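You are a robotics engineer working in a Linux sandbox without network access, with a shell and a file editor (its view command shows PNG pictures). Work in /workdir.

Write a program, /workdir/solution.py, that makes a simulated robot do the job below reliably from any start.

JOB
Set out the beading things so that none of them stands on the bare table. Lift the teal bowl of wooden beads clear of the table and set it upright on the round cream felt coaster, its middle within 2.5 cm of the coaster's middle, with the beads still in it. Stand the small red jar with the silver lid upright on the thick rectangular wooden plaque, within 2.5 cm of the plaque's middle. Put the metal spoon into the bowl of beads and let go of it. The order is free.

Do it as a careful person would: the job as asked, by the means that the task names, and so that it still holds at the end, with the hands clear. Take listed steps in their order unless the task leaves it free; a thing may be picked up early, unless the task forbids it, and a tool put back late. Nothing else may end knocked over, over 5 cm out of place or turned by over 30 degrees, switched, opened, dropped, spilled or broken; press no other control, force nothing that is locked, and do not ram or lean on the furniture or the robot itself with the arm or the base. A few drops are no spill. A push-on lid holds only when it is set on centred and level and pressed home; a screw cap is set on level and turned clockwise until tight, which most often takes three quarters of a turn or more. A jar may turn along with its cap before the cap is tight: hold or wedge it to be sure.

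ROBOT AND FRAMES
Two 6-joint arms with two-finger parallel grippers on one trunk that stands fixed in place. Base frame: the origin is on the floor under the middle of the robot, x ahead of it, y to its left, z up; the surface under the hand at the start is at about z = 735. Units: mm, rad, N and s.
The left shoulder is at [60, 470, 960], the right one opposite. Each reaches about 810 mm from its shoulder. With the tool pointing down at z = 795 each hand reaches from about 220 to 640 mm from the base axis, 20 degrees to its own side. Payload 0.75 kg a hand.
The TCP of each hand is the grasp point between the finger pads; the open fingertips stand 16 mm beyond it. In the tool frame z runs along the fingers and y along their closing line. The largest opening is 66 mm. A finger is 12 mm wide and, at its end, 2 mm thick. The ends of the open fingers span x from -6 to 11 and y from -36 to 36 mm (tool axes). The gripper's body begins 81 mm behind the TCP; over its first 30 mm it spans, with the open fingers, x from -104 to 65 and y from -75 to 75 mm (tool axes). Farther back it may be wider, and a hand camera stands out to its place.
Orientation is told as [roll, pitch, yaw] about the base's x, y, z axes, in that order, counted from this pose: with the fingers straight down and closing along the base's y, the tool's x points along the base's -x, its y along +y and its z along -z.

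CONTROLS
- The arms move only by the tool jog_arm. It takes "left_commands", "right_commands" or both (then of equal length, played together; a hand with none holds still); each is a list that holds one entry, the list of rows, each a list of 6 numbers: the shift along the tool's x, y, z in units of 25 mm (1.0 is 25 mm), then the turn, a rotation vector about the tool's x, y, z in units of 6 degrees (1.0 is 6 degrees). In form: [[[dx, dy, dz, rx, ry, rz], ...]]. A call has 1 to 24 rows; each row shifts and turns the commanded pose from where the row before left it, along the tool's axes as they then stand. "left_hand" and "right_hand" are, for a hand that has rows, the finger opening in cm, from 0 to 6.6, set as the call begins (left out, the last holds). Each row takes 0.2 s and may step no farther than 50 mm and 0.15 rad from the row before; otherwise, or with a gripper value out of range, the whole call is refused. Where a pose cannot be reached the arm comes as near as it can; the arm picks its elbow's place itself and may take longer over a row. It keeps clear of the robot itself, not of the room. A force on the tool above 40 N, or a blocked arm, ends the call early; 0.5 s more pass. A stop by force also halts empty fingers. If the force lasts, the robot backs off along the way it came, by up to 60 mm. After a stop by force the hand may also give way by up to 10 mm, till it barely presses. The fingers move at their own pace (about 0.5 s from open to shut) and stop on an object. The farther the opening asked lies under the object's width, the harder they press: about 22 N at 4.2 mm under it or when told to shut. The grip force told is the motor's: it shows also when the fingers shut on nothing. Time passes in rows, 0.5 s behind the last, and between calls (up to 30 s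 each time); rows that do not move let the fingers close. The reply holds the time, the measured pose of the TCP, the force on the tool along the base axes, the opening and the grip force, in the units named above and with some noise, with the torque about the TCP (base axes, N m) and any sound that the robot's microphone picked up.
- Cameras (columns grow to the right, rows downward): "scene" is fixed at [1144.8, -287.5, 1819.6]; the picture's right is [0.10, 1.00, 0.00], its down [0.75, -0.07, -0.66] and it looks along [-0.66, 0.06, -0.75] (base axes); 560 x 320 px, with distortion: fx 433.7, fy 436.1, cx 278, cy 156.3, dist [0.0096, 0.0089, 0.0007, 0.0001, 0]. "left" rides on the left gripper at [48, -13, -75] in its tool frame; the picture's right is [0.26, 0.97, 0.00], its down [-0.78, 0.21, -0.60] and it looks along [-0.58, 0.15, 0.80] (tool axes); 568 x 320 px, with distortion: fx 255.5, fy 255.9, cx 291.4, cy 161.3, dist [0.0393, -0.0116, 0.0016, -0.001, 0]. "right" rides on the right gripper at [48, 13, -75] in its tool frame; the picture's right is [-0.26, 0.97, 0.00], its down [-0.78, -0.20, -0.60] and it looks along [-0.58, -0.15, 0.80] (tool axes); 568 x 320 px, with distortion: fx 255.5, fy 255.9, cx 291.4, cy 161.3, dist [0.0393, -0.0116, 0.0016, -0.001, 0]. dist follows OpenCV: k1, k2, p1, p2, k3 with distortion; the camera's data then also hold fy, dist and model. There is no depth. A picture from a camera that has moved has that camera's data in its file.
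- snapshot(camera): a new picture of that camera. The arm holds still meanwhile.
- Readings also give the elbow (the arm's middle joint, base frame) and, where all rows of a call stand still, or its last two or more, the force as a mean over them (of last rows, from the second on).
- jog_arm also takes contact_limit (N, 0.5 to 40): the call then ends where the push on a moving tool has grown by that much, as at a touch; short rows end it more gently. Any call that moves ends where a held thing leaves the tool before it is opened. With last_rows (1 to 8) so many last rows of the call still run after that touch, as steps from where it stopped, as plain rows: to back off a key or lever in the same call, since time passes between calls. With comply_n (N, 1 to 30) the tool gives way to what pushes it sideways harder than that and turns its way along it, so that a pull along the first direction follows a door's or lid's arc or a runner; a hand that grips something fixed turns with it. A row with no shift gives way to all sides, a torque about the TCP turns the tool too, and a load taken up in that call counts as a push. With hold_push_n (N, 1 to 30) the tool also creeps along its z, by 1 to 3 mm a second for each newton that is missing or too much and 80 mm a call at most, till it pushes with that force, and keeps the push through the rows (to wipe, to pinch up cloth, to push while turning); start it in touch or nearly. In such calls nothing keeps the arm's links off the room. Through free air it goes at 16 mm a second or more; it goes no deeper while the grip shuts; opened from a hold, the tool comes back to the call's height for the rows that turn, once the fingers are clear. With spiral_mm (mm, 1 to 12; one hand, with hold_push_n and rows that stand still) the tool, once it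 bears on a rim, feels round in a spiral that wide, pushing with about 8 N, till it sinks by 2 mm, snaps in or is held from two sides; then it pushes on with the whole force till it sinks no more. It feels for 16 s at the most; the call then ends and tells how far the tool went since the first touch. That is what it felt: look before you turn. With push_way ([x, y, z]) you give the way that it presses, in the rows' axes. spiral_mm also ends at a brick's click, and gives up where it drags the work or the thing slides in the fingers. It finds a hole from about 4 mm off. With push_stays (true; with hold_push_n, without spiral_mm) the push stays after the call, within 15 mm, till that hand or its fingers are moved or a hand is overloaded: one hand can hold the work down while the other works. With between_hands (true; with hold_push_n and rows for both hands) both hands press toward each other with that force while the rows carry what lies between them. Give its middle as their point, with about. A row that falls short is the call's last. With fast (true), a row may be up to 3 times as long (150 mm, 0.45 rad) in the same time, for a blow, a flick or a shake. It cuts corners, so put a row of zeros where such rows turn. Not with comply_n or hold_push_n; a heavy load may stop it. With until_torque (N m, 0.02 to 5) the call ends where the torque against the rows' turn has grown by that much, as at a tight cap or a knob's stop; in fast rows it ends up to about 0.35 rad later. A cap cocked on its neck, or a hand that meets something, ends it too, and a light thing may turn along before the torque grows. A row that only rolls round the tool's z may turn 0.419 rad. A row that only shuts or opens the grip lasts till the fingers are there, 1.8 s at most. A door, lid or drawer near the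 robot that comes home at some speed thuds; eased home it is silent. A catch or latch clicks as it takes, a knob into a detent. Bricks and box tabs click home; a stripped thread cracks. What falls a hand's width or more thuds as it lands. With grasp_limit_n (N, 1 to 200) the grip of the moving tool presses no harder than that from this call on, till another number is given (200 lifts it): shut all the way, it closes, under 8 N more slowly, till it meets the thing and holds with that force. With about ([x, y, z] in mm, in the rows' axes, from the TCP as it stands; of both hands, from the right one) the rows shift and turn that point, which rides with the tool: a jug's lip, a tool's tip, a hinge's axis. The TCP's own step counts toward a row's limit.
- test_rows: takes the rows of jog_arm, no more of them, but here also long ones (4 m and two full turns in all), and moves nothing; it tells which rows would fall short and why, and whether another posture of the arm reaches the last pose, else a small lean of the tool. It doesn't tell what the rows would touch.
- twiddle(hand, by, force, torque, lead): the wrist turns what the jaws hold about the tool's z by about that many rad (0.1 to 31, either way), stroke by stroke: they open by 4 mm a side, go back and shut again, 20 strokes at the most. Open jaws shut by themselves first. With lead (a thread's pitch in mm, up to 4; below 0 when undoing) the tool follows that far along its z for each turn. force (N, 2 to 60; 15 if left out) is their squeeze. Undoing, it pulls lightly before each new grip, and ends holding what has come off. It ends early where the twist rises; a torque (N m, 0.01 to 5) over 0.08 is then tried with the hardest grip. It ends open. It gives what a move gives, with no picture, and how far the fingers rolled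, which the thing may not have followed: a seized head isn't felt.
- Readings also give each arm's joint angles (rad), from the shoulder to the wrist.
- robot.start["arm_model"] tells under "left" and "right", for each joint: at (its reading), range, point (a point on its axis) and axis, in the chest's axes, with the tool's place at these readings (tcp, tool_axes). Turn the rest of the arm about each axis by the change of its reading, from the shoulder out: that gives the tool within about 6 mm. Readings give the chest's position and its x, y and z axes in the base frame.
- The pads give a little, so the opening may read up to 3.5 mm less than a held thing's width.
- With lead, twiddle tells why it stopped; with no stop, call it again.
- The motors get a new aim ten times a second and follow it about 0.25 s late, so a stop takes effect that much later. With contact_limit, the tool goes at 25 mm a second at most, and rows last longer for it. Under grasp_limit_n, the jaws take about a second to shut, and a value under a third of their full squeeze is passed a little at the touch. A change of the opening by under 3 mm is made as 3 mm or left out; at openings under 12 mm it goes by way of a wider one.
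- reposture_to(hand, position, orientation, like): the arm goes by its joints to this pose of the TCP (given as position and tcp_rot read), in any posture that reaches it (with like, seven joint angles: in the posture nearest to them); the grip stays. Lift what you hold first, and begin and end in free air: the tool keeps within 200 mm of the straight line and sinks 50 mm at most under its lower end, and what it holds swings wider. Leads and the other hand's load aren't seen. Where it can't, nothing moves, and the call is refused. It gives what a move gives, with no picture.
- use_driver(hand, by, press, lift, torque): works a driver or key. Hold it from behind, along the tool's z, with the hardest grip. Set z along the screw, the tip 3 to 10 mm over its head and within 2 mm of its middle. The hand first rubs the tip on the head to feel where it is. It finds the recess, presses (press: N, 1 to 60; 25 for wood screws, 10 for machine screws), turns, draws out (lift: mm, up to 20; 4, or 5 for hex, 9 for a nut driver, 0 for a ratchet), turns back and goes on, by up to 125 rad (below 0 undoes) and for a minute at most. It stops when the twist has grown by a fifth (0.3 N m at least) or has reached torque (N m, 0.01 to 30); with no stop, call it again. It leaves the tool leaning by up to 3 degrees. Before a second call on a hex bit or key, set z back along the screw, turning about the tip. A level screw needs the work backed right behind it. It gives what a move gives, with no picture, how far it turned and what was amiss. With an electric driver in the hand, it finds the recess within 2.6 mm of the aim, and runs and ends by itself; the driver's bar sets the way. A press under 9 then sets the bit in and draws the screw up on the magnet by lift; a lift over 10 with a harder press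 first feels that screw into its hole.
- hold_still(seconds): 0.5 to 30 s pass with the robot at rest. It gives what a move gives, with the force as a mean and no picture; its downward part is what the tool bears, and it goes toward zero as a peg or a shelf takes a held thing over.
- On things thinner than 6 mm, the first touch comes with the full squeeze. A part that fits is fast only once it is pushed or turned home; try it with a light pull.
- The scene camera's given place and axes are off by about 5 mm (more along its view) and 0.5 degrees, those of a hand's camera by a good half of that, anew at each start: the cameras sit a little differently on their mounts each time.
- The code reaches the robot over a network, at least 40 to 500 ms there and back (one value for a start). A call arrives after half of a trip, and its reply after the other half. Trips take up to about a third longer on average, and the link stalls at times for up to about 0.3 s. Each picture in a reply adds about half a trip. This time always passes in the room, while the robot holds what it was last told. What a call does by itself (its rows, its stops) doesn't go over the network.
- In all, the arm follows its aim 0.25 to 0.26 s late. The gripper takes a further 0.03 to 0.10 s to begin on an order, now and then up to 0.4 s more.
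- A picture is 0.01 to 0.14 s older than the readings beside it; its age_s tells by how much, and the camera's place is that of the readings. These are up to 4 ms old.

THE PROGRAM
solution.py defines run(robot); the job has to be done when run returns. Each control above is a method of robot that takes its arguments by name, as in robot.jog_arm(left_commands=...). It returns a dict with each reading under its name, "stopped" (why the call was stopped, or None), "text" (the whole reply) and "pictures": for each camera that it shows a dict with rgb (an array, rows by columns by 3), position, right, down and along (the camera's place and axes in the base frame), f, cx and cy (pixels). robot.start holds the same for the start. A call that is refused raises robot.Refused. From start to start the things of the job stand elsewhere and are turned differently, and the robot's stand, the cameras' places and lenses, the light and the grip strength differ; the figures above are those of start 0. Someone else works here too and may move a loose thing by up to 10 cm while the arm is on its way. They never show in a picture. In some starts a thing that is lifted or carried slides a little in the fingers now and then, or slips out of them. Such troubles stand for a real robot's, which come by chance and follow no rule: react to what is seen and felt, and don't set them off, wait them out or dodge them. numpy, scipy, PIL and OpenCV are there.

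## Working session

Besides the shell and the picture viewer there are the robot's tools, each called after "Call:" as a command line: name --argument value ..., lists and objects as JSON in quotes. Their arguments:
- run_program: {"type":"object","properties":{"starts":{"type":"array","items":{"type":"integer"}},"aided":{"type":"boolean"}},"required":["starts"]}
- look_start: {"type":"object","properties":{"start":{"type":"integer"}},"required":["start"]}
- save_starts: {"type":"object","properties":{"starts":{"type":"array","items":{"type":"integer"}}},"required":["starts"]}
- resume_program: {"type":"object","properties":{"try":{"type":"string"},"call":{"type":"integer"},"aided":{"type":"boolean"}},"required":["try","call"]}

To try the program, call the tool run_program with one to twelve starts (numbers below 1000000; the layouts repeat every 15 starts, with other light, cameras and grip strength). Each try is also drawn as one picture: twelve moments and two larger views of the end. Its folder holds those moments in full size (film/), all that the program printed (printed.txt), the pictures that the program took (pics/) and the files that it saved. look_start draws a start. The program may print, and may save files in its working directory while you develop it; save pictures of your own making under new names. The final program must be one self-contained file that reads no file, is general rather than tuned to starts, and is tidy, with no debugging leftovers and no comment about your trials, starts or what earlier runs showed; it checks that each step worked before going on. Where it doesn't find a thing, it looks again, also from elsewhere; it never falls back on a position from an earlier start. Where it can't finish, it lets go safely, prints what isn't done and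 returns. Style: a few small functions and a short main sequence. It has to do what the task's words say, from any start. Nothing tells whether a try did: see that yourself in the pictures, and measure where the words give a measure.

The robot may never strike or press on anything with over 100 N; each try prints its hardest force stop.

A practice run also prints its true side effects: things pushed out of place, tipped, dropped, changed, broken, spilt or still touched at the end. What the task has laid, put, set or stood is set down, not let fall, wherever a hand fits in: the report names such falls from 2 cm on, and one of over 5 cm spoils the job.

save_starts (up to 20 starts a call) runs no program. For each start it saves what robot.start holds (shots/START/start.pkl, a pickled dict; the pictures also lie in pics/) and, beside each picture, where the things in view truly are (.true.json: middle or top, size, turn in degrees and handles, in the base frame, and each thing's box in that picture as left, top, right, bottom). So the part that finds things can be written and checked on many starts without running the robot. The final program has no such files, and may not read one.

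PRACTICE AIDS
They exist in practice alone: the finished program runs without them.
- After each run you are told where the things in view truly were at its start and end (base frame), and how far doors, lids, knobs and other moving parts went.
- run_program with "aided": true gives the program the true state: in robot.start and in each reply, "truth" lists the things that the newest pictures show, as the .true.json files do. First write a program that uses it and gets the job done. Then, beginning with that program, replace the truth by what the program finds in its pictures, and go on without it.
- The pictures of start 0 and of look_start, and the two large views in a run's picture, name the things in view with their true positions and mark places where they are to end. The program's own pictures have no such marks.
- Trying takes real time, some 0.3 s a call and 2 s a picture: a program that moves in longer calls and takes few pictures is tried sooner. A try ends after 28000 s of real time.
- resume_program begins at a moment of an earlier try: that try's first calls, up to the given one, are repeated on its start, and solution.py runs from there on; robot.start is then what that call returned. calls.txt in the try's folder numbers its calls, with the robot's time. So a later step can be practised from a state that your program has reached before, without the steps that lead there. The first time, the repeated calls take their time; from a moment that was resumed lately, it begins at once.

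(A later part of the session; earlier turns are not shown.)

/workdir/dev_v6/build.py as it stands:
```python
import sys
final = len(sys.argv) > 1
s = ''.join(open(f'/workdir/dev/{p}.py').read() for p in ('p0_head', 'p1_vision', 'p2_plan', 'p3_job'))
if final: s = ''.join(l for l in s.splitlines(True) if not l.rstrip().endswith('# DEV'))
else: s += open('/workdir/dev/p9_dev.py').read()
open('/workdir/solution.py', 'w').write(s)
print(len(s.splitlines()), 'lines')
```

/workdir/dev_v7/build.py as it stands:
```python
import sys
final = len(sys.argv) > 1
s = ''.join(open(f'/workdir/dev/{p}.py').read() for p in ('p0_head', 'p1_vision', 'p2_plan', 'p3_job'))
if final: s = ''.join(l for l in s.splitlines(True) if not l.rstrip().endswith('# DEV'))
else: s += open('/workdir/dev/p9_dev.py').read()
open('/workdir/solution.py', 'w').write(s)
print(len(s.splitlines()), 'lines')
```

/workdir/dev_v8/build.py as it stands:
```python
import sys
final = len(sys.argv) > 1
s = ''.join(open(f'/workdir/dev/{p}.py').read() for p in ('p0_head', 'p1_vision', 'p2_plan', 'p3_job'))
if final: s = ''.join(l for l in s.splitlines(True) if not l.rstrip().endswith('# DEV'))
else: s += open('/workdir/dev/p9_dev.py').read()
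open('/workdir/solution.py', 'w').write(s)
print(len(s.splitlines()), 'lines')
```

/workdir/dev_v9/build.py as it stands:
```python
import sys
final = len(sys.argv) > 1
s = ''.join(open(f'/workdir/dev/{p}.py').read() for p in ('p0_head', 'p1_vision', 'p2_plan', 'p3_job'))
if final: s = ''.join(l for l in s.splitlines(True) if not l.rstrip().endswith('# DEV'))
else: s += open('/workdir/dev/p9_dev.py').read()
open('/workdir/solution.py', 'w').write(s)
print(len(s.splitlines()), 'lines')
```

Call:
run_program --starts '[154,109,125,155,126,131,117,118]' --aided true

```text
start 154: the program ran to its end; ended at 373 s after 312 calls; force stops 0; side effects: none; picture: runs/038_start154/film.png
truly, at the start (base frame, mm): wood bead bowl middle [298.0, -53.0, 763.0], turned 6.0 degrees; wool coaster middle [305.0, -221.0, 741.0], turned -180.0 degrees; bead jar middle [387.0, -343.0, 768.0], turned 24.0 degrees; wooden plaque middle [587.0, -216.0, 743.0], turned -100.0 degrees; bead spoon middle [560.0, 134.0, 742.0], turned -131.0 degrees; black caddy cup middle [537.0, 297.0, 827.0], turned -90.0 degrees; black caddy cup middle [643.0, 268.0, 827.0], turned -90.0 degrees; felt pen middle [535.0, 382.0, 860.0], turned -90.0 degrees; paint bottle middle [750.0, 45.0, 784.0], turned -140.0 degrees; felt pen middle [587.0, 372.0, 860.0], turned -91.0 degrees; turning tool caddy basket middle [604.0, 335.0, 804.0], turned to -0.0 degrees (shut 0.0, open 360.0)
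truly, at the end (base frame, mm): wood bead bowl middle [300.0, -233.0, 775.0], turned 34.0 degrees; wool coaster middle [305.0, -221.0, 741.0], turned -180.0 degrees; bead jar middle [582.0, -214.0, 784.0], turned 130.0 degrees; wooden plaque middle [587.0, -216.0, 743.0], turned -100.0 degrees; bead spoon middle [277.0, -252.0, 793.0], turned 44.0 degrees; felt pen middle [545.0, 434.0, 860.0], turned -91.0 degrees; felt pen middle [535.0, 382.0, 860.0], turned -90.0 degrees; felt pen middle [587.0, 372.0, 860.0], turned -91.0 degrees; felt pen middle [596.0, 424.0, 860.0], turned -90.0 degrees; black caddy cup middle [566.0, 403.0, 827.0], turned -90.0 degrees; black caddy cup middle [537.0, 297.0, 827.0], turned -90.0 degrees; felt pen middle [651.0, 405.0, 860.0], turned -91.0 degrees; felt pen middle [641.0, 353.0, 860.0], turned -90.0 degrees; turning tool caddy basket middle [604.0, 335.0, 804.0], turned to -0.0 degrees (shut 0.0, open 360.0); chipboard picture postcard middle [580.0, -560.0, 736.0], turned -90.0 degrees; felt pen middle [703.0, 395.0, 860.0], turned -90.0 degrees
truly, parts that move: turning tool caddy basket turns from 0 (shut) to 360 (open) degrees: -0 at the start, -0 to -0 on the way, -0 at the end

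start 109: the program ran to its end; ended at 386 s after 320 calls; force stops 0; side effects: none; picture: runs/038_start109/film.png
truly, at the start (base frame, mm): wood bead bowl middle [298.0, -53.0, 763.0], turned 6.0 degrees; wool coaster middle [305.0, -221.0, 741.0], turned -180.0 degrees; bead jar middle [387.0, -343.0, 768.0], turned 24.0 degrees; wooden plaque middle [587.0, -216.0, 743.0], turned -100.0 degrees; bead spoon middle [560.0, 134.0, 742.0], turned -131.0 degrees; black caddy cup middle [537.0, 297.0, 827.0], turned -90.0 degrees; black caddy cup middle [643.0, 268.0, 827.0], turned -90.0 degrees; felt pen middle [535.0, 382.0, 860.0], turned -90.0 degrees; felt pen middle [587.0, 373.0, 860.0], turned -90.0 degrees; turning tool caddy basket middle [604.0, 336.0, 804.0], turned to -0.0 degrees (shut 0.0, open 360.0)
truly, at the end (base frame, mm): wood bead bowl middle [299.0, -231.0, 775.0], turned 34.0 degrees; wool coaster middle [305.0, -221.0, 741.0], turned -180.0 degrees; bead jar middle [585.0, -217.0, 784.0], turned 130.0 degrees; wooden plaque middle [587.0, -216.0, 743.0], turned -100.0 degrees; bead spoon middle [281.0, -245.0, 791.0], turned 48.0 degrees; felt pen middle [544.0, 434.0, 860.0], turned -90.0 degrees; felt pen middle [535.0, 382.0, 860.0], turned -90.0 degrees; felt pen middle [596.0, 424.0, 860.0], turned -90.0 degrees; felt pen middle [587.0, 373.0, 860.0], turned -90.0 degrees; black caddy cup middle [565.0, 403.0, 827.0], turned -90.0 degrees; black caddy cup middle [537.0, 297.0, 827.0], turned -90.0 degrees; felt pen middle [651.0, 405.0, 860.0], turned -90.0 degrees; felt pen middle [641.0, 353.0, 860.0], turned -90.0 degrees; turning tool caddy basket middle [604.0, 336.0, 804.0], turned to -0.0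 degrees (shut 0.0, open 360.0); chipboard picture postcard middle [580.0, -560.0, 736.0], turned -90.0 degrees; felt pen middle [703.0, 396.0, 860.0], turned -90.0 degrees
truly, parts that move: turning tool caddy basket turns from 0 (shut) to 360 (open) degrees: -0 at the start, -0 to -0 on the way, -0 at the end

start 125: the program ran to its end; ended at 466 s after 346 calls; force stops 0; side effects: none; picture: runs/038_start125/film.png
truly, at the start (base frame, mm): wood bead bowl middle [285.0, -38.0, 763.0], turned 135.0 degrees; wool coaster middle [395.0, -351.0, 741.0], turned 103.0 degrees; bead jar middle [278.0, -415.0, 768.0], turned 141.0 degrees; wooden plaque middle [537.0, -281.0, 743.0], turned 17.0 degrees; bead spoon middle [527.0, 30.0, 742.0], turned -85.0 degrees; black caddy cup middle [537.0, 197.0, 827.0], turned -90.0 degrees; felt pen middle [535.0, 282.0, 860.0], turned -90.0 degrees; black caddy cup middle [643.0, 168.0, 827.0], turned -90.0 degrees; felt pen middle [587.0, 272.0, 860.0], turned -91.0 degrees; turning tool caddy basket middle [604.0, 235.0, 804.0], turned to -0.0 degrees (shut 0.0, open 360.0); felt pen middle [641.0, 253.0, 860.0], turned -90.0 degrees; felt pen middle [544.0, 334.0, 860.0], turned -91.0 degrees; black caddy cup middle [566.0, 303.0, 827.0], turned -90.0 degrees; felt pen middle [596.0, 324.0, 860.0], turned -90.0 degrees; felt pen middle [693.0, 244.0, 860.0], turned -91.0 degrees; felt pen middle [651.0, 305.0, 860.0], turned -91.0 degrees
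truly, at the end (base frame, mm): wood bead bowl middle [391.0, -356.0, 775.0], turned 112.0 degrees; wool coaster middle [395.0, -351.0, 741.0], turned 103.0 degrees; bead jar middle [530.0, -287.0, 784.0], turned 65.0 degrees; wooden plaque middle [537.0, -281.0, 743.0], turned 17.0 degrees; bead spoon middle [364.0, -361.0, 791.0], turned 10.0 degrees; felt pen middle [544.0, 334.0, 860.0], turned -91.0 degrees; felt pen middle [535.0, 282.0, 860.0], turned -90.0 degrees; felt pen middle [596.0, 324.0, 860.0], turned -90.0 degrees; black caddy cup middle [566.0, 303.0, 827.0], turned -90.0 degrees; felt pen middle [587.0, 272.0, 860.0], turned -91.0 degrees; felt pen middle [651.0, 305.0, 860.0], turned -91.0 degrees; black caddy cup middle [537.0, 197.0, 827.0], turned -90.0 degrees; felt pen middle [641.0, 253.0, 860.0], turned -90.0 degrees; turning tool caddy basket middle [604.0, 235.0, 804.0], turned to -0.0 degrees (shut 0.0, open 360.0)
truly, parts that move: turning tool caddy basket turns from 0 (shut) to 360 (open) degrees: -0 at the start, -0 to -0 on the way, -0 at the end

start 155: the program ran to its end; ended at 411 s after 345 calls; force stops 0; side effects: none; picture: runs/038_start155/film.png
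truly, at the start (base frame, mm): wood bead bowl middle [285.0, -38.0, 763.0], turned 135.0 degrees; wool coaster middle [395.0, -351.0, 741.0], turned 103.0 degrees; bead jar middle [278.0, -415.0, 768.0], turned 141.0 degrees; wooden plaque middle [537.0, -281.0, 743.0], turned 17.0 degrees; bead spoon middle [527.0, 30.0, 742.0], turned -85.0 degrees; black caddy cup middle [537.0, 197.0, 827.0], turned -90.0 degrees; felt pen middle [535.0, 282.0, 860.0], turned -90.0 degrees; black caddy cup middle [643.0, 168.0, 827.0], turned -90.0 degrees; felt pen middle [587.0, 272.0, 860.0], turned -91.0 degrees; turning tool caddy basket middle [604.0, 235.0, 804.0], turned to -0.0 degrees (shut 0.0, open 360.0); felt pen middle [544.0, 334.0, 860.0], turned -91.0 degrees; black caddy cup middle [566.0, 303.0, 827.0], turned -90.0 degrees
truly, at the end (base frame, mm): wood bead bowl middle [381.0, -352.0, 775.0], turned 111.0 degrees; wool coaster middle [395.0, -351.0, 741.0], turned 103.0 degrees; bead jar middle [526.0, -285.0, 784.0], turned 64.0 degrees; wooden plaque middle [537.0, -281.0, 743.0], turned 17.0 degrees; bead spoon middle [344.0, -356.0, 794.0], turned 14.0 degrees; felt pen middle [544.0, 334.0, 860.0], turned -91.0 degrees; felt pen middle [535.0, 282.0, 860.0], turned -90.0 degrees; felt pen middle [596.0, 324.0, 860.0], turned -90.0 degrees; black caddy cup middle [566.0, 303.0, 827.0], turned -90.0 degrees; felt pen middle [587.0, 272.0, 860.0], turned -91.0 degrees; felt pen middle [651.0, 305.0, 860.0], turned -91.0 degrees; black caddy cup middle [537.0, 197.0, 827.0], turned -90.0 degrees; felt pen middle [641.0, 253.0, 860.0], turned -90.0 degrees; turning tool caddy basket middle [604.0, 235.0, 804.0], turned to -0.0 degrees (shut 0.0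, open 360.0)
truly, parts that move: turning tool caddy basket turns from 0 (shut) to 360 (open) degrees: -0 at the start, -0 to -0 on the way, -0 at the end

start 126: the program ran to its end; ended at 377 s after 253 calls; force stops 0; side effects: none; picture: runs/038_start126/film.png
truly, at the start (base frame, mm): wood bead bowl middle [425.0, 157.0, 763.0], turned 83.0 degrees; wool coaster middle [334.0, -93.0, 741.0], turned -17.0 degrees; bead jar middle [525.0, -238.0, 768.0], turned -59.0 degrees; wooden plaque middle [573.0, -57.0, 743.0], turned -76.0 degrees; bead spoon middle [583.0, 160.0, 742.0], turned 66.0 degrees; black caddy cup middle [587.0, 347.0, 827.0], turned -90.0 degrees
truly, at the end (base frame, mm): wood bead bowl middle [332.0, -95.0, 775.0], turned -19.0 degrees; wool coaster middle [335.0, -94.0, 741.0], turned -17.0 degrees; bead jar middle [565.0, -54.0, 784.0], turned 35.0 degrees; wooden plaque middle [573.0, -57.0, 743.0], turned -76.0 degrees; bead spoon middle [305.0, -95.0, 792.0], turned 28.0 degrees; black caddy cup middle [587.0, 347.0, 827.0], turned -90.0 degrees; turning tool caddy basket middle [654.0, 386.0, 804.0], turned to -0.0 degrees (shut 0.0, open 360.0)
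truly, parts that move: turning tool caddy basket turns from 0 (shut) to 360 (open) degrees: -0 at the start, -0 to -0 on the way, -0 at the end

start 131: the program ran to its end; ended at 299 s after 242 calls; force stops 0; side effects: none; picture: runs/038_start131/film.png
truly, at the start (base frame, mm): wood bead bowl middle [387.0, 144.0, 763.0], turned 129.0 degrees; wool coaster middle [315.0, -127.0, 741.0], turned -170.0 degrees; bead jar middle [423.0, -335.0, 768.0], turned 83.0 degrees; wooden plaque middle [572.0, -224.0, 743.0], turned -157.0 degrees; bead spoon middle [584.0, 91.0, 742.0], turned 77.0 degrees; black caddy cup middle [587.0, 297.0, 827.0], turned -90.0 degrees
truly, at the end (base frame, mm): wood bead bowl middle [313.0, -129.0, 775.0], turned -7.0 degrees; wool coaster middle [315.0, -128.0, 741.0], turned -170.0 degrees; bead jar middle [570.0, -222.0, 784.0], turned 173.0 degrees; wooden plaque middle [572.0, -224.0, 743.0], turned -157.0 degrees; bead spoon middle [295.0, -139.0, 791.0], turned 57.0 degrees; felt pen middle [585.0, 382.0, 860.0], turned -90.0 degrees; felt pen middle [595.0, 434.0, 860.0], turned -91.0 degrees; felt pen middle [637.0, 372.0, 860.0], turned -91.0 degrees; felt pen middle [646.0, 424.0, 860.0], turned -90.0 degrees; black caddy cup middle [616.0, 403.0, 827.0], turned -90.0 degrees; black caddy cup middle [587.0, 297.0, 827.0], turned -90.0 degrees; felt pen middle [691.0, 353.0, 860.0], turned -90.0 degrees; felt pen middle [701.0, 405.0, 860.0], turned -91.0 degrees; turning tool caddy basket middle [654.0, 335.0, 804.0], turned to -0.0 degrees (shut 0.0, open 360.0)
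truly, parts that move: turning tool caddy basket turns from 0 (shut) to 360 (open) degrees: -0 at the start, -0 to -0 on the way, -0 at the end

start 117: the program ran to its end; ended at 320 s after 239 calls; force stops 0; side effects: none; picture: runs/038_start117/film.png
truly, at the start (base frame, mm): wood bead bowl middle [349.0, 54.0, 763.0], turned -38.0 degrees; wool coaster middle [390.0, -291.0, 741.0], turned 22.0 degrees; bead jar middle [307.0, -438.0, 768.0], turned 88.0 degrees; wooden plaque middle [597.0, -267.0, 743.0], turned 27.0 degrees; bead spoon middle [526.0, -5.0, 742.0], turned 83.0 degrees; black caddy cup middle [537.0, 197.0, 827.0], turned -90.0 degrees; felt pen middle [535.0, 282.0, 860.0], turned -90.0 degrees; black caddy cup middle [643.0, 168.0, 827.0], turned -90.0 degrees; felt pen middle [587.0, 273.0, 860.0], turned -90.0 degrees; turning tool caddy basket middle [604.0, 236.0, 804.0], turned to -0.0 degrees (shut 0.0, open 360.0); felt pen middle [641.0, 253.0, 860.0], turned -90.0 degrees; black caddy cup middle [565.0, 303.0, 827.0], turned -90.0 degrees; felt pen middle [544.0, 334.0, 860.0], turned -90.0 degrees; felt pen middle [596.0, 324.0, 860.0], turned -90.0 degrees; felt pen middle [693.0, 244.0, 860.0], turned -90.0 degrees; felt pen middle [651.0, 305.0, 860.0], turned -90.0 degrees
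truly, at the end (base frame, mm): wood bead bowl middle [385.0, -292.0, 775.0], turned -11.0 degrees; wool coaster middle [390.0, -290.0, 741.0], turned 22.0 degrees; bead jar middle [590.0, -269.0, 784.0], turned -29.0 degrees; wooden plaque middle [597.0, -267.0, 743.0], turned 27.0 degrees; bead spoon middle [364.0, -291.0, 790.0], turned 7.0 degrees; felt pen middle [544.0, 334.0, 860.0], turned -90.0 degrees; felt pen middle [535.0, 282.0, 860.0], turned -90.0 degrees; felt pen middle [596.0, 324.0, 860.0], turned -90.0 degrees; black caddy cup middle [565.0, 303.0, 827.0], turned -90.0 degrees; felt pen middle [587.0, 273.0, 860.0], turned -90.0 degrees; felt pen middle [651.0, 305.0, 860.0], turned -90.0 degrees; black caddy cup middle [537.0, 197.0, 827.0], turned -90.0 degrees; felt pen middle [641.0, 253.0, 860.0], turned -90.0 degrees; turning tool caddy basket middle [604.0, 236.0, 804.0], turned to -0.0 degrees (shut 0.0, open 360.0)
truly, parts that move: turning tool caddy basket turns from 0 (shut) to 360 (open) degrees: -0 at the start, -0 to -0 on the way, -0 at the end

start 118: the program ran to its end; ended at 630 s after 416 calls; force stops 0; side effects: none; picture: runs/038_start118/film.png
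truly, at the start (base frame, mm): wood bead bowl middle [270.0, 333.0, 763.0], turned 178.0 degrees; wool coaster middle [294.0, -43.0, 741.0], turned -136.0 degrees; bead jar middle [446.0, -135.0, 768.0], turned 64.0 degrees; wooden plaque middle [505.0, 13.0, 743.0], turned 100.0 degrees; bead spoon middle [522.0, 288.0, 742.0], turned -99.0 degrees; black caddy cup middle [537.0, 497.0, 827.0], turned -90.0 degrees; felt pen middle [535.0, 582.0, 860.0], turned -90.0 degrees; felt pen middle [587.0, 573.0, 860.0], turned -90.0 degrees; black caddy cup middle [643.0, 468.0, 827.0], turned -90.0 degrees; felt pen middle [544.0, 634.0, 860.0], turned -90.0 degrees; felt pen middle [641.0, 553.0, 860.0], turned -90.0 degrees
truly, at the end (base frame, mm): wood bead bowl middle [288.0, -41.0, 775.0], turned -110.0 degrees; wool coaster middle [294.0, -43.0, 741.0], turned -136.0 degrees; bead jar middle [504.0, 9.0, 784.0], turned 142.0 degrees; wooden plaque middle [505.0, 13.0, 743.0], turned 100.0 degrees; bead spoon middle [273.0, -59.0, 789.0], turned 63.0 degrees; felt pen middle [535.0, 582.0, 860.0], turned -90.0 degrees; black caddy cup middle [537.0, 497.0, 827.0], turned -90.0 degrees; felt pen middle [544.0, 634.0, 860.0], turned -90.0 degrees; felt pen middle [587.0, 573.0, 860.0], turned -90.0 degrees; black caddy cup middle [565.0, 603.0, 827.0], turned -90.0 degrees; felt pen middle [596.0, 624.0, 860.0], turned -90.0 degrees; felt pen middle [641.0, 553.0, 860.0], turned -90.0 degrees; turning tool caddy basket middle [604.0, 536.0, 804.0], turned to -0.0 degrees (shut 0.0, open 360.0); black caddy cup middle [643.0, 468.0, 827.0], turned -90.0 degrees; chipboard postcard middle [520.0, -520.0, 736.0], turned -90.0 degrees; felt pen middle [651.0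, 605.0, 860.0], turned -90.0 degrees
truly, parts that move: turning tool caddy basket turns from 0 (shut) to 360 (open) degrees: -0 at the start, -0 to -0 on the way, -0 at the end
```

```bash
cd /workdir; python tmp/sm.py 038 | cut -c1-300; grep -h wayout runs/038_*/log.txt | grep -v "\[0. 0. 0.\]"
```

```text
038_start109 calls 320 Fmax 26 jar 2 bowl 12 spoon 23 
  jar/r1 pl:1.06[-5,0] ja:0.77[-1,5] ja:0.91[-3,3] grasp-0 put+1 ja:0.79[0,2] 
  bowl/r0 co:0.81[2,-3] bo:1.04[1,0] bo:1.02[-2,-1] grasp+1 put+13 bo:0.82[1,-1] 
  spoon/l11* sp:1.33[5,9] sp:1.25[5,10] grasp+6 put-2 
  spoon/r1 bo:0.98[-5,1] sp:1.36[-6,4] sp:1.33[-5,3] grasp+0 put-4 ha:0.65
038_start117 calls 239 Fmax 24 jar 7 bowl 5 spoon 21 
  jar/r2 pl:1.01[-8,-6] ja:0.84[0,2] ja:0.95[2,1] grasp-1 put-2 ja:0.76[-1,-4] 
  bowl/r0 co:0.83[-5,-5] bo:1.01[-5,-10] bo:0.99[-4,-8] grasp-0 put+1 bo:0.9[-1,-3] 
  spoon/r3 bo:1.05[-7,-5] sp:1.32[-3,-12] sp:1.35[-3,-12] grasp+5 put+3 ha:0.84
038_start118 calls 416 Fmax 29 jar 4 bowl 6 spoon 23 
  jar/r3 pl:1.2[4,-5] <<6 MOVED jar [446.0,-135.0,768.0] [491.0,-177.0,768.0] 64.0 67.0>> ja:1.07[0,-16] ja:1.09[2,-12] grasp+1 put+4 ja:0.91[9,-3] 
  bowl/l1 co:0.84[-2,-4] bo:1.1[1,-3] bo:0.99[0,-3] grasp+1 <<137 Trying again: the bowl is not in the fingers>> 
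  bowl/l1 co:0.85[-4,-4] bo:1.1[-2,-2] bo:0.98[0,-2] grasp+1 <<188 Trying again: stopped in row 9 (left hand): the held thing left the tool; the commanded pose is now the measur>> 
  bowl/l1 co:0.87[-4,-5] bo:1.09[-1,-2] bo:0.9[2,-3] grasp-1 put+4 bo:0.72[0,0] 
  spoon/l3 bo:0.63[-9,-3] sp:1.45[0,-3] sp:1.44[-2,0] grasp-1 <<320 Trying again: the spoon is not in the fingers>> <<321 Trying again: stopped in row 1 (left hand): the held thing left the tool; the commanded pose is now the measur>> 
  spoon/l4 bo:0.69[-6,-2] sp:1.39[-1,-5] sp:1.4[-2,-2] grasp-1 put+3 ha:0.46
038_start125 calls 346 Fmax 26 jar 9 bowl 6 spoon 27 
  jar/r2 pl:1.06[-3,-3] ja:0.92[-2,15] ja:0.87[-2,9] grasp-2 put-1 ja:0.83[5,2] 
  bowl/r0 co:0.73[4,1] bo:0.96[0,-2] bo:0.92[0,5] grasp-1 <<111 Trying again: the bowl is not in the fingers>> 
  bowl/r1 co:0.73[4,5] bo:0.96[2,1] bo:0.88[1,1] grasp+0 put-2 bo:0.89[8,5] 
  spoon/r14* sp:1.44[-6,-4] sp:1.42[1,-7] grasp+5 put+3 
  spoon/r2 bo:0.91[-6,4] sp:1.37[-11,2] sp:1.38[-4,1] grasp+1 put-4 ha:0.59
038_start126 calls 253 Fmax 32 jar 9 bowl 3 spoon 27 trace:caddy 0.3 err [4.8 -4.3] 
  jar/r4 pl:1.06[-7,5] ja:0.87[3,11] ja:1.03[2,5] grasp+1 put+11 ja:0.9[-3,10] 
  bowl/l1 co:0.94[-7,-11] bo:1.16[-3,-9] bo:0.98[-3,-10] grasp-2 put-1 bo:0.96[-4,-6] 
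  spoon/l7 bo:1.03[-5,-8] sp:1.4[1,-8] sp:1.37[-3,-9] grasp+7 put+4 ha:0.64
038_start131 calls 242 Fmax 32 jar 3 bowl 2 spoon 21 
  jar/r1 pl:1.11[-7,-4] <<7 MOVED jar [423.0,-335.0,768.0] [373.0,-354.0,768.0] 83.0 83.0>> ja:0.75[7,1] ja:0.82[-1,-5] grasp-1 put-1 ja:0.71[1,-3] 
  bowl/l1 co:0.85[0,-7] bo:1.11[-12,-1] bo:1.03[-12,0] grasp-0 put+3 bo:0.96[1,-8] 
  spoon/l12 bo:0.97[-2,1] sp:1.35[-1,-6] sp:1.34[2,-5] grasp+5 put+4 ha:0.74
038_start154 calls 312 Fmax 30 jar 5 bowl 13 spoon 30 
  jar/r1 pl:1.01[-5,4] ja:0.81[3,1] ja:0.85[1,0] grasp-1 put+1 ja:0.78[1,7] 
  bowl/r0 co:0.82[2,1] bo:1.02[-2,6] bo:0.97[-1,4] grasp-0 put-2 bo:0.8[-1,4] 
  spoon/l11* sp:1.29[3,5] sp:1.32[-1,1] grasp+5 put-2 
  spoon/r1 bo:0.99[-5,7] sp:1.37[-6,9] sp:1.32[-8,10] grasp+0 put-3 ha:0.68
038_start155 calls 345 Fmax 31 jar 12 bowl 14 spoon 37 
  jar/r2 pl:1.1[-8,-3] ja:0.82[-5,9] ja:0.86[-4,6] grasp+0 put+1 ja:0.82[0,3] 
  bowl/r0 co:0.74[1,8] bo:0.91[-2,2] bo:0.8[-1,9] grasp-2 <<106 Trying again: the bowl is not in the fingers>> 
  bowl/r1 co:0.73[2,8] bo:0.9[-1,2] bo:0.8[-4,8] grasp+0 put-4 bo:0.79[6,8] 
  spoon/r14* sp:1.46[-2,-6] sp:1.45[5,-10] grasp+6 put+8 
  spoon/r2 bo:0.91[-10,9] sp:1.34[-9,6] sp:1.34[-5,-3] grasp+2 put-2 ha:0.47
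wayout spoon [-25.   -37.42   0.  ] 
wayout spoon [ -5.85 -29.42   0.  ] 
wayout spoon [-37.42 -25.     0.  ] 
wayout spoon [ -5.85 -29.42   0.  ] 
```

```bash
cd /workdir; python dev/build.py final; cp -r dev/. dev_v9/; cp solution.py dev_v9/final.py; grep -n "log(\|DEV\|truth\|open(\|_TIP" solution.py; awk 'length>120' solution.py | wc -l; python -m pyflakes solution.py 2>&1 | head; python -c "import ast;ast.parse(open('solution.py').read())"; md5sum solution.py; sed -n '/^def deliver/,$p' solution.py
```

```text
918 lines
128:        logs = np.log(blur(picture["rgb"].astype(np.float32), 0.7) + 8)
0
python3.13: No module named pyflakes
0549b1064d824256a66b631ca7efd606  solution.py
def deliver(room, arm, plan, shift):
    """Draws the gripped thing clear by the shift, lifts it, carries it over its goal and sets it down."""
    name = plan.name

    def check_grip():
        if not arm.holds(plan.grip):
            raise Trouble(f"the {name} is not in the fingers")

    check_grip()
    lifted = shifted(raised(arm.pose, CARRY), shift)
    if shift.any():
        arm.move(raised(lifted, 8 - CARRY), within=8)
    arm.move(lifted, within=6)
    for _ in range(3):
        check_grip()
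        pose = goal_of(plan, room.places)[1]
        arm.travel(raised(pose, HANDLING[name].hover), room.places, plan, within=5)
        if not room.glance(HANDLING[name].base):
            break
    check_grip()
    arm.lower(pose, 3 if name == "spoon" and plan.spot is None else 12)


def put_back(room, arm, plan, pose):
    """After a mishap, sets what the hand still holds down where it was taken, or else where it is."""
    with suppress(Trouble):
        if apart(arm.pose, pose) > 30:
            arm.travel(raised(pose, CARRY), room.places, plan)
    with suppress(Trouble):
        arm.lower(np.r_[arm.pose[:2], pose[2], arm.pose[3:]], 12)


def transfer(room, plan):
    """Moves a thing as planned, lets go of it and looks where it came to rest."""
    name, arm = plan.name, room.arms[plan.side]
    pose = take(room, arm, plan)
    shift = way_out(plan, pose, room.places)
    try:
        deliver(room, arm, plan, shift)
    except Trouble:
        if arm.width > 0.8 and arm.pose[2] > pose[2] + 20:
            put_back(room, arm, plan, shifted(pose, shift))
        raise
    finally:
        room.forget(name)
        if name == "spoon":
            room.spoon_plan = plan if plan.spot is None else None
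        if arm.width > 0.8:
            arm.grip(plan.grip.opening)
    arm.withdraw()
    if name != "spoon":
        place = np.r_[goal_of(plan, room.places)[0][:3], plan.put_yaw]
        if plan.spot is None:
            name, place[2] = name.removeprefix("fallen "), TABLE + BULK[PARTNER[name]][0][1]
        arm.move(viewpoint(arm.pose, place, 15), within=15)
        room.places[name] = room.sight(arm, name, place, 36)


def drag(room, plan):
    """Draws the spoon over the table toward the robot, bearing lightly on its head."""
    arm = room.arms[plan.side]
    take(room, arm, plan)
    room.forget("spoon")
    arm.follow([drawn(arm.pose)], 6, hold_push_n=3, push_way=(-tool_axes(arm.pose)[2]).tolist())


def run(robot):
    room = Room(robot)
    room.note(room.scene, ["caddy", *PAIRS])
    for _ in range(ROUNDS):
        try:
            room.survey()
            if not room.undone():
                return
            plan = prepare(room)
            (transfer if plan.grip.held else drag)(room, plan)
        except Trouble as trouble:
            print("Trying again:", trouble)
            room.setbacks += 1
    with suppress(Trouble):
        room.survey()
    if room.undone():
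        print("Not done:", ", ".join(room.undone()))
```

Call:
run_program --starts '[158,159,160,161,162,163,164,165]'

```text
start 158: the program ran to its end; ended at 484 s after 336 calls; force stops 0; side effects: none; picture: runs/039_start158/film.png
truly, at the start (base frame, mm): wood bead bowl middle [360.0, 30.0, 763.0], turned 81.0 degrees; wool coaster middle [312.0, -117.0, 741.0], turned 96.0 degrees; bead jar middle [396.0, -288.0, 768.0], turned -141.0 degrees; wooden plaque middle [538.0, -143.0, 743.0], turned 122.0 degrees; bead spoon middle [523.0, 67.0, 742.0], turned 156.0 degrees; black caddy cup middle [587.0, 247.0, 827.0], turned -90.0 degrees; felt pen middle [585.0, 332.0, 860.0], turned -90.0 degrees; felt pen middle [637.0, 322.0, 860.0], turned -91.0 degrees; felt pen middle [594.0, 384.0, 860.0], turned -91.0 degrees; black caddy cup middle [693.0, 218.0, 827.0], turned -90.0 degrees; turning tool caddy basket middle [654.0, 285.0, 804.0], turned to -0.0 degrees (shut 0.0, open 360.0); black caddy cup middle [616.0, 353.0, 827.0], turned -90.0 degrees; felt pen middle [691.0, 303.0, 860.0], turned -90.0 degrees; felt pen middle [646.0, 374.0, 860.0], turned -90.0 degrees
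truly, at the end (base frame, mm): wood bead bowl middle [318.0, -116.0, 775.0], turned 110.0 degrees; wool coaster middle [310.0, -117.0, 741.0], turned 96.0 degrees; bead jar middle [539.0, -147.0, 784.0], turned -48.0 degrees; wooden plaque middle [538.0, -143.0, 743.0], turned 122.0 degrees; bead spoon middle [339.0, -120.0, 789.0], turned 163.0 degrees; felt pen middle [594.0, 384.0, 860.0], turned -91.0 degrees; felt pen middle [585.0, 332.0, 860.0], turned -90.0 degrees; felt pen middle [646.0, 374.0, 860.0], turned -90.0 degrees; felt pen middle [637.0, 322.0, 860.0], turned -91.0 degrees; black caddy cup middle [616.0, 353.0, 827.0], turned -90.0 degrees; black caddy cup middle [587.0, 247.0, 827.0], turned -90.0 degrees; felt pen middle [701.0, 355.0, 860.0], turned -91.0 degrees; felt pen middle [691.0, 303.0, 860.0], turned -90.0 degrees; turning tool caddy basket middle [654.0, 285.0, 804.0], turned to -0.0 degrees (shut 0.0, open 360.0)
truly, parts that move: turning tool caddy basket turns from 0 (shut) to 360 (open) degrees: -0 at the start, -0 to -0 on the way, -0 at the end

start 159: the program ran to its end; ended at 413 s after 342 calls; force stops 0; side effects: none; picture: runs/039_start159/film.png
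truly, at the start (base frame, mm): wood bead bowl middle [311.0, 171.0, 763.0], turned -10.0 degrees; wool coaster middle [373.0, -140.0, 741.0], turned 91.0 degrees; bead jar middle [483.0, -305.0, 768.0], turned -7.0 degrees; wooden plaque middle [607.0, -204.0, 743.0], turned 74.0 degrees; bead spoon middle [566.0, 113.0, 742.0], turned -138.0 degrees
truly, at the end (base frame, mm): wood bead bowl middle [368.0, -149.0, 775.0], turned 103.0 degrees; wool coaster middle [373.0, -140.0, 741.0], turned 92.0 degrees; bead jar middle [613.0, -217.0, 784.0], turned 51.0 degrees; wooden plaque middle [607.0, -204.0, 743.0], turned 74.0 degrees; bead spoon middle [392.0, -173.0, 792.0], turned 145.0 degrees; black caddy cup middle [587.0, 347.0, 827.0], turned -90.0 degrees; turning tool caddy basket middle [654.0, 385.0, 804.0], turned to -0.0 degrees (shut 0.0, open 360.0)
truly, parts that move: turning tool caddy basket turns from 0 (shut) to 360 (open) degrees: -0 at the start, -0 to -0 on the way, -0 at the end
Trying again: the jar is not where it should be

start 160: the program ran to its end; ended at 496 s after 422 calls; force stops 0; side effects: none; picture: runs/039_start160/film.png
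truly, at the start (base frame, mm): wood bead bowl middle [345.0, 28.0, 763.0], turned -178.0 degrees; wool coaster middle [267.0, -241.0, 741.0], turned 57.0 degrees; bead jar middle [421.0, -234.0, 768.0], turned 51.0 degrees; wooden plaque middle [600.0, -158.0, 743.0], turned -15.0 degrees; bead spoon middle [497.0, 92.0, 742.0], turned 103.0 degrees; black caddy cup middle [537.0, 297.0, 827.0], turned -90.0 degrees; felt pen middle [535.0, 382.0, 860.0], turned -90.0 degrees; black caddy cup middle [643.0, 268.0, 827.0], turned -90.0 degrees; felt pen middle [587.0, 372.0, 860.0], turned -91.0 degrees; turning tool caddy basket middle [604.0, 335.0, 804.0], turned to -0.0 degrees (shut 0.0, open 360.0); felt pen middle [641.0, 353.0, 860.0], turned -90.0 degrees; black caddy cup middle [566.0, 403.0, 827.0], turned -90.0 degrees; felt pen middle [545.0, 434.0, 860.0], turned -91.0 degrees; turning tool caddy middle [604.0, 335.0, 743.0], turned -90.0 degrees; felt pen middle [596.0, 424.0, 860.0], turned -90.0 degrees; felt pen middle [693.0, 344.0, 860.0], turned -91.0 degrees
truly, at the end (base frame, mm): wood bead bowl middle [269.0, -238.0, 775.0], turned -102.0 degrees; wool coaster middle [267.0, -241.0, 741.0], turned 57.0 degrees; bead jar middle [590.0, -163.0, 784.0], turned -42.0 degrees; wooden plaque middle [600.0, -158.0, 743.0], turned -15.0 degrees; bead spoon middle [249.0, -246.0, 790.0], turned 25.0 degrees; felt pen middle [545.0, 434.0, 860.0], turned -91.0 degrees; felt pen middle [535.0, 382.0, 860.0], turned -90.0 degrees; felt pen middle [587.0, 372.0, 860.0], turned -91.0 degrees; felt pen middle [596.0, 424.0, 860.0], turned -90.0 degrees; black caddy cup middle [566.0, 403.0, 827.0], turned -90.0 degrees; black caddy cup middle [537.0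, 297.0, 827.0], turned -90.0 degrees; felt pen middle [651.0, 405.0, 860.0], turned -91.0 degrees; felt pen middle [641.0, 353.0, 860.0], turned -90.0 degrees; turning tool caddy basket middle [604.0, 335.0, 804.0], turned to -0.0 degrees (shut 0.0, open 360.0); chipboard picture postcard middle [580.0, -560.0, 736.0], turned -90.0 degrees; felt pen middle [703.0, 395.0, 860.0], turned -90.0 degrees
truly, parts that move: turning tool caddy basket turns from 0 (shut) to 360 (open) degrees: -0 at the start, -0 to -0 on the way, -0 at the end
Trying again: the spoon is not in the fingers
Trying again: stopped in row 7 (right hand): the held thing left the tool; the commanded pose is now the measured one

start 161: the program ran to its end; ended at 290 s after 234 calls; force stops 0; side effects: none; picture: runs/039_start161/film.png
truly, at the start (base frame, mm): wood bead bowl middle [387.0, 144.0, 763.0], turned 129.0 degrees; wool coaster middle [315.0, -127.0, 741.0], turned -170.0 degrees; bead jar middle [423.0, -335.0, 768.0], turned 83.0 degrees; wooden plaque middle [572.0, -224.0, 743.0], turned -157.0 degrees; bead spoon middle [584.0, 91.0, 742.0], turned 77.0 degrees; black caddy cup middle [587.0, 297.0, 827.0], turned -90.0 degrees; felt pen middle [585.0, 382.0, 860.0], turned -90.0 degrees; black caddy cup middle [693.0, 268.0, 827.0], turned -90.0 degrees; turning tool caddy basket middle [654.0, 336.0, 804.0], turned to -0.0 degrees (shut 0.0, open 360.0); felt pen middle [594.0, 434.0, 860.0], turned -90.0 degrees; black caddy cup middle [615.0, 403.0, 827.0], turned -90.0 degrees; felt pen middle [691.0, 353.0, 860.0], turned -90.0 degrees; felt pen middle [743.0, 344.0, 860.0], turned -90.0 degrees; black caddy cup middle [722.0, 374.0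, 827.0], turned -90.0 degrees
truly, at the end (base frame, mm): wood bead bowl middle [316.0, -135.0, 775.0], turned 10.0 degrees; wool coaster middle [315.0, -129.0, 741.0], turned -170.0 degrees; bead jar middle [565.0, -220.0, 784.0], turned 20.0 degrees; wooden plaque middle [572.0, -224.0, 743.0], turned -157.0 degrees; bead spoon middle [664.0, 63.0, 742.0], turned 71.0 degrees; black caddy cup middle [587.0, 297.0, 827.0], turned -90.0 degrees; turning tool caddy basket middle [654.0, 336.0, 804.0], turned to -0.0 degrees (shut 0.0, open 360.0)
truly, parts that move: turning tool caddy basket turns from 0 (shut) to 360 (open) degrees: -0 at the start, -0 to -0 on the way, -0 at the end
Trying again: the spoon is not in the fingers

start 162: the program ran to its end; ended at 359 s after 255 calls; force stops 0; side effects: none; picture: runs/039_start162/film.png
truly, at the start (base frame, mm): wood bead bowl middle [349.0, 54.0, 763.0], turned -38.0 degrees; wool coaster middle [390.0, -291.0, 741.0], turned 22.0 degrees; bead jar middle [307.0, -438.0, 768.0], turned 88.0 degrees; wooden plaque middle [597.0, -267.0, 743.0], turned 27.0 degrees; bead spoon middle [526.0, -5.0, 742.0], turned 83.0 degrees; black caddy cup middle [537.0, 197.0, 827.0], turned -90.0 degrees; felt pen middle [535.0, 282.0, 860.0], turned -90.0 degrees; black caddy cup middle [643.0, 168.0, 827.0], turned -90.0 degrees; felt pen middle [587.0, 272.0, 860.0], turned -91.0 degrees; turning tool caddy basket middle [604.0, 235.0, 804.0], turned to -0.0 degrees (shut 0.0, open 360.0); black caddy cup middle [566.0, 303.0, 827.0], turned -90.0 degrees; felt pen middle [544.0, 334.0, 860.0], turned -91.0 degrees; felt pen middle [596.0, 324.0, 860.0], turned -90.0 degrees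; paint bottle middle [750.0, -55.0, 784.0], turned -140.0 degrees; felt pen middle [651.0, 305.0, 860.0], turned -91.0 degrees
truly, at the end (base frame, mm): wood bead bowl middle [375.0, -296.0, 775.0], turned 12.0 degrees; wool coaster middle [390.0, -290.0, 741.0], turned 22.0 degrees; bead jar middle [595.0, -269.0, 784.0], turned -30.0 degrees; wooden plaque middle [597.0, -267.0, 743.0], turned 27.0 degrees; bead spoon middle [356.0, -283.0, 790.0], turned -1.0 degrees; felt pen middle [544.0, 334.0, 860.0], turned -91.0 degrees; felt pen middle [535.0, 282.0, 860.0], turned -90.0 degrees; felt pen middle [596.0, 324.0, 860.0], turned -90.0 degrees; black caddy cup middle [566.0, 303.0, 827.0], turned -90.0 degrees; felt pen middle [587.0, 272.0, 860.0], turned -91.0 degrees; felt pen middle [651.0, 305.0, 860.0], turned -91.0 degrees; black caddy cup middle [537.0, 197.0, 827.0], turned -90.0 degrees; turning tool caddy basket middle [604.0, 235.0, 804.0], turned to -0.0 degrees (shut 0.0, open 360.0)
truly, parts that move: turning tool caddy basket turns from 0 (shut) to 360 (open) degrees: -0 at the start, -0 to -0 on the way, -0 at the end
Trying again: the jar is not where it should be

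start 163: the program ran to its end; ended at 360 s after 251 calls; force stops 0; side effects: none; picture: runs/039_start163/film.png
truly, at the start (base frame, mm): wood bead bowl middle [270.0, 333.0, 763.0], turned 178.0 degrees; wool coaster middle [294.0, -43.0, 741.0], turned -136.0 degrees; bead jar middle [446.0, -135.0, 768.0], turned 64.0 degrees; wooden plaque middle [505.0, 13.0, 743.0], turned 100.0 degrees; bead spoon middle [522.0, 288.0, 742.0], turned -99.0 degrees; black caddy cup middle [537.0, 497.0, 827.0], turned -90.0 degrees; felt pen middle [535.0, 582.0, 860.0], turned -90.0 degrees; felt pen middle [587.0, 572.0, 860.0], turned -91.0 degrees; felt pen middle [545.0, 634.0, 860.0], turned -91.0 degrees; felt pen middle [641.0, 553.0, 860.0], turned -90.0 degrees; black caddy cup middle [643.0, 468.0, 827.0], turned -90.0 degrees; felt pen middle [597.0, 624.0, 860.0], turned -90.0 degrees; turning tool caddy basket middle [604.0, 535.0, 804.0], turned to -0.0 degrees (shut 0.0, open 360.0); black caddy cup middle [566.0, 603.0, 827.0], turned -90.0 degrees; felt pen middle [651.0, 605.0, 860.0], turned -91.0 degrees; felt pen middle [693.0, 544.0, 860.0], turned -91.0 degrees
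truly, at the end (base frame, mm): wood bead bowl middle [283.0, -34.0, 775.0], turned -139.0 degrees; wool coaster middle [294.0, -44.0, 741.0], turned -136.0 degrees; bead jar middle [506.0, 11.0, 784.0], turned 137.0 degrees; wooden plaque middle [505.0, 13.0, 743.0], turned 100.0 degrees; bead spoon middle [253.0, -42.0, 789.0], turned 31.0 degrees; felt pen middle [535.0, 582.0, 860.0], turned -90.0 degrees; black caddy cup middle [537.0, 497.0, 827.0], turned -90.0 degrees; felt pen middle [545.0, 634.0, 860.0], turned -91.0 degrees; felt pen middle [587.0, 572.0, 860.0], turned -91.0 degrees; black caddy cup middle [566.0, 603.0, 827.0], turned -90.0 degrees; felt pen middle [597.0, 624.0, 860.0], turned -90.0 degrees; felt pen middle [641.0, 553.0, 860.0], turned -90.0 degrees; turning tool caddy basket middle [604.0, 535.0, 804.0], turned to -0.0 degrees (shut 0.0, open 360.0); black caddy cup middle [643.0, 468.0, 827.0], turned -90.0 degrees; chipboard postcard middle [520.0, -520.0, 736.0], turned -90.0 degrees; felt pen middle [651.0, 605.0, 860.0], turned -91.0 degrees
truly, parts that move: turning tool caddy basket turns from 0 (shut) to 360 (open) degrees: -0 at the start, -0 to -0 on the way, -0 at the end

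start 164: the program ran to its end; ended at 554 s after 427 calls; force stops 0; side effects: none; picture: runs/039_start164/film.png
truly, at the start (base frame, mm): wood bead bowl middle [264.0, 133.0, 763.0], turned -111.0 degrees; wool coaster middle [342.0, -192.0, 741.0], turned 86.0 degrees; bead jar middle [377.0, -299.0, 768.0], turned 57.0 degrees; wooden plaque middle [585.0, -165.0, 743.0], turned -115.0 degrees; bead spoon middle [593.0, -9.0, 742.0], turned 139.0 degrees; black caddy cup middle [537.0, 297.0, 827.0], turned -90.0 degrees; felt pen middle [535.0, 382.0, 860.0], turned -90.0 degrees; black caddy cup middle [643.0, 268.0, 827.0], turned -90.0 degrees; turning tool caddy basket middle [604.0, 335.0, 804.0], turned to -0.0 degrees (shut 0.0, open 360.0); felt pen middle [545.0, 434.0, 860.0], turned -91.0 degrees; felt pen middle [641.0, 353.0, 860.0], turned -90.0 degrees; black caddy cup middle [566.0, 403.0, 827.0], turned -90.0 degrees; felt pen middle [596.0, 424.0, 860.0], turned -90.0 degrees
truly, at the end (base frame, mm): wood bead bowl middle [348.0, -200.0, 775.0], turned -81.0 degrees; wool coaster middle [342.0, -192.0, 741.0], turned 86.0 degrees; bead jar middle [586.0, -171.0, 784.0], turned -37.0 degrees; wooden plaque middle [585.0, -165.0, 743.0], turned -115.0 degrees; bead spoon middle [332.0, -221.0, 788.0], turned 54.0 degrees; black caddy cup middle [537.0, 297.0, 827.0], turned -90.0 degrees; turning tool caddy basket middle [604.0, 335.0, 804.0], turned to -0.0 degrees (shut 0.0, open 360.0); chipboard picture postcard middle [580.0, -560.0, 736.0], turned -90.0 degrees; turning tool caddy middle [604.0, 335.0, 743.0], turned -90.0 degrees
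truly, parts that move: turning tool caddy basket turns from 0 (shut) to 360 (open) degrees: -0 at the start, -0 to -0 on the way, -0 at the end
Trying again: stopped in row 5 (left hand): the held thing left the tool; the commanded pose is now the measured one

start 165: the program ran to its end; ended at 335 s after 254 calls; force stops 0; side effects: none; picture: runs/039_start165/film.png
truly, at the start (base frame, mm): wood bead bowl middle [299.0, -23.0, 763.0], turned 97.0 degrees; wool coaster middle [448.0, -294.0, 741.0], turned 2.0 degrees; bead jar middle [460.0, -418.0, 768.0], turned 44.0 degrees; wooden plaque middle [547.0, -147.0, 743.0], turned -171.0 degrees; bead spoon middle [424.0, -110.0, 742.0], turned -96.0 degrees; black caddy cup middle [537.0, 197.0, 827.0], turned -90.0 degrees; black caddy cup middle [643.0, 168.0, 827.0], turned -90.0 degrees; turning tool caddy basket middle [604.0, 236.0, 804.0], turned to -0.0 degrees (shut 0.0, open 360.0)
truly, at the end (base frame, mm): wood bead bowl middle [444.0, -306.0, 775.0], turned 134.0 degrees; wool coaster middle [448.0, -294.0, 741.0], turned 2.0 degrees; bead jar middle [547.0, -148.0, 784.0], turned -31.0 degrees; wooden plaque middle [547.0, -147.0, 743.0], turned -171.0 degrees; bead spoon middle [426.0, -318.0, 791.0], turned 34.0 degrees; felt pen middle [544.0, 334.0, 860.0], turned -90.0 degrees; felt pen middle [535.0, 282.0, 860.0], turned -90.0 degrees; black caddy cup middle [565.0, 303.0, 827.0], turned -90.0 degrees; felt pen middle [587.0, 273.0, 860.0], turned -90.0 degrees; felt pen middle [651.0, 305.0, 860.0], turned -90.0 degrees; black caddy cup middle [537.0, 197.0, 827.0], turned -90.0 degrees; felt pen middle [641.0, 253.0, 860.0], turned -90.0 degrees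; turning tool caddy basket middle [604.0, 236.0, 804.0], turned to -0.0 degrees (shut 0.0, open 360.0)
truly, parts that move: turning tool caddy basket turns from 0 (shut) to 360 (open) degrees: -0 at the start, -0 to -0 on the way, -0 at the end
```

```bash
cd /workdir/runs/039_start161; ls pics | grep png | sort -n | tr '\n' ' '; python - <<'EOF'
import cv2,numpy as np,glob,os
F=sorted(glob.glob('pics/*.png'),key=lambda f:int(os.path.basename(f).split('_')[0]))[-8:]
ims=[]
for f in F:
    im=cv2.resize(cv2.imread(f),(568,320)); cv2.putText(im,os.path.basename(f),(3,14),0,.5,(255,255,0),1); ims.append(im)
cv2.imwrite('/workdir/tmp/m.png',np.vstack([np.hstack(ims[i:i+2]) for i in (0,2,4,6)]))
EOF
```

```text
000_left.png 000_right.png 000_scene.png 007_scene.png 008_scene.png 009_left.png 013_scene.png 014_left.png 020_right.png 022_right.png 026_right.png 058_scene.png 100_right.png 103_scene.png 107_left.png 112_left.png 115_left.png 157_scene.png 196_left.png 201_scene.png 204_left.png 207_left.png 209_left.png 260_scene.png 263_left.png 
```

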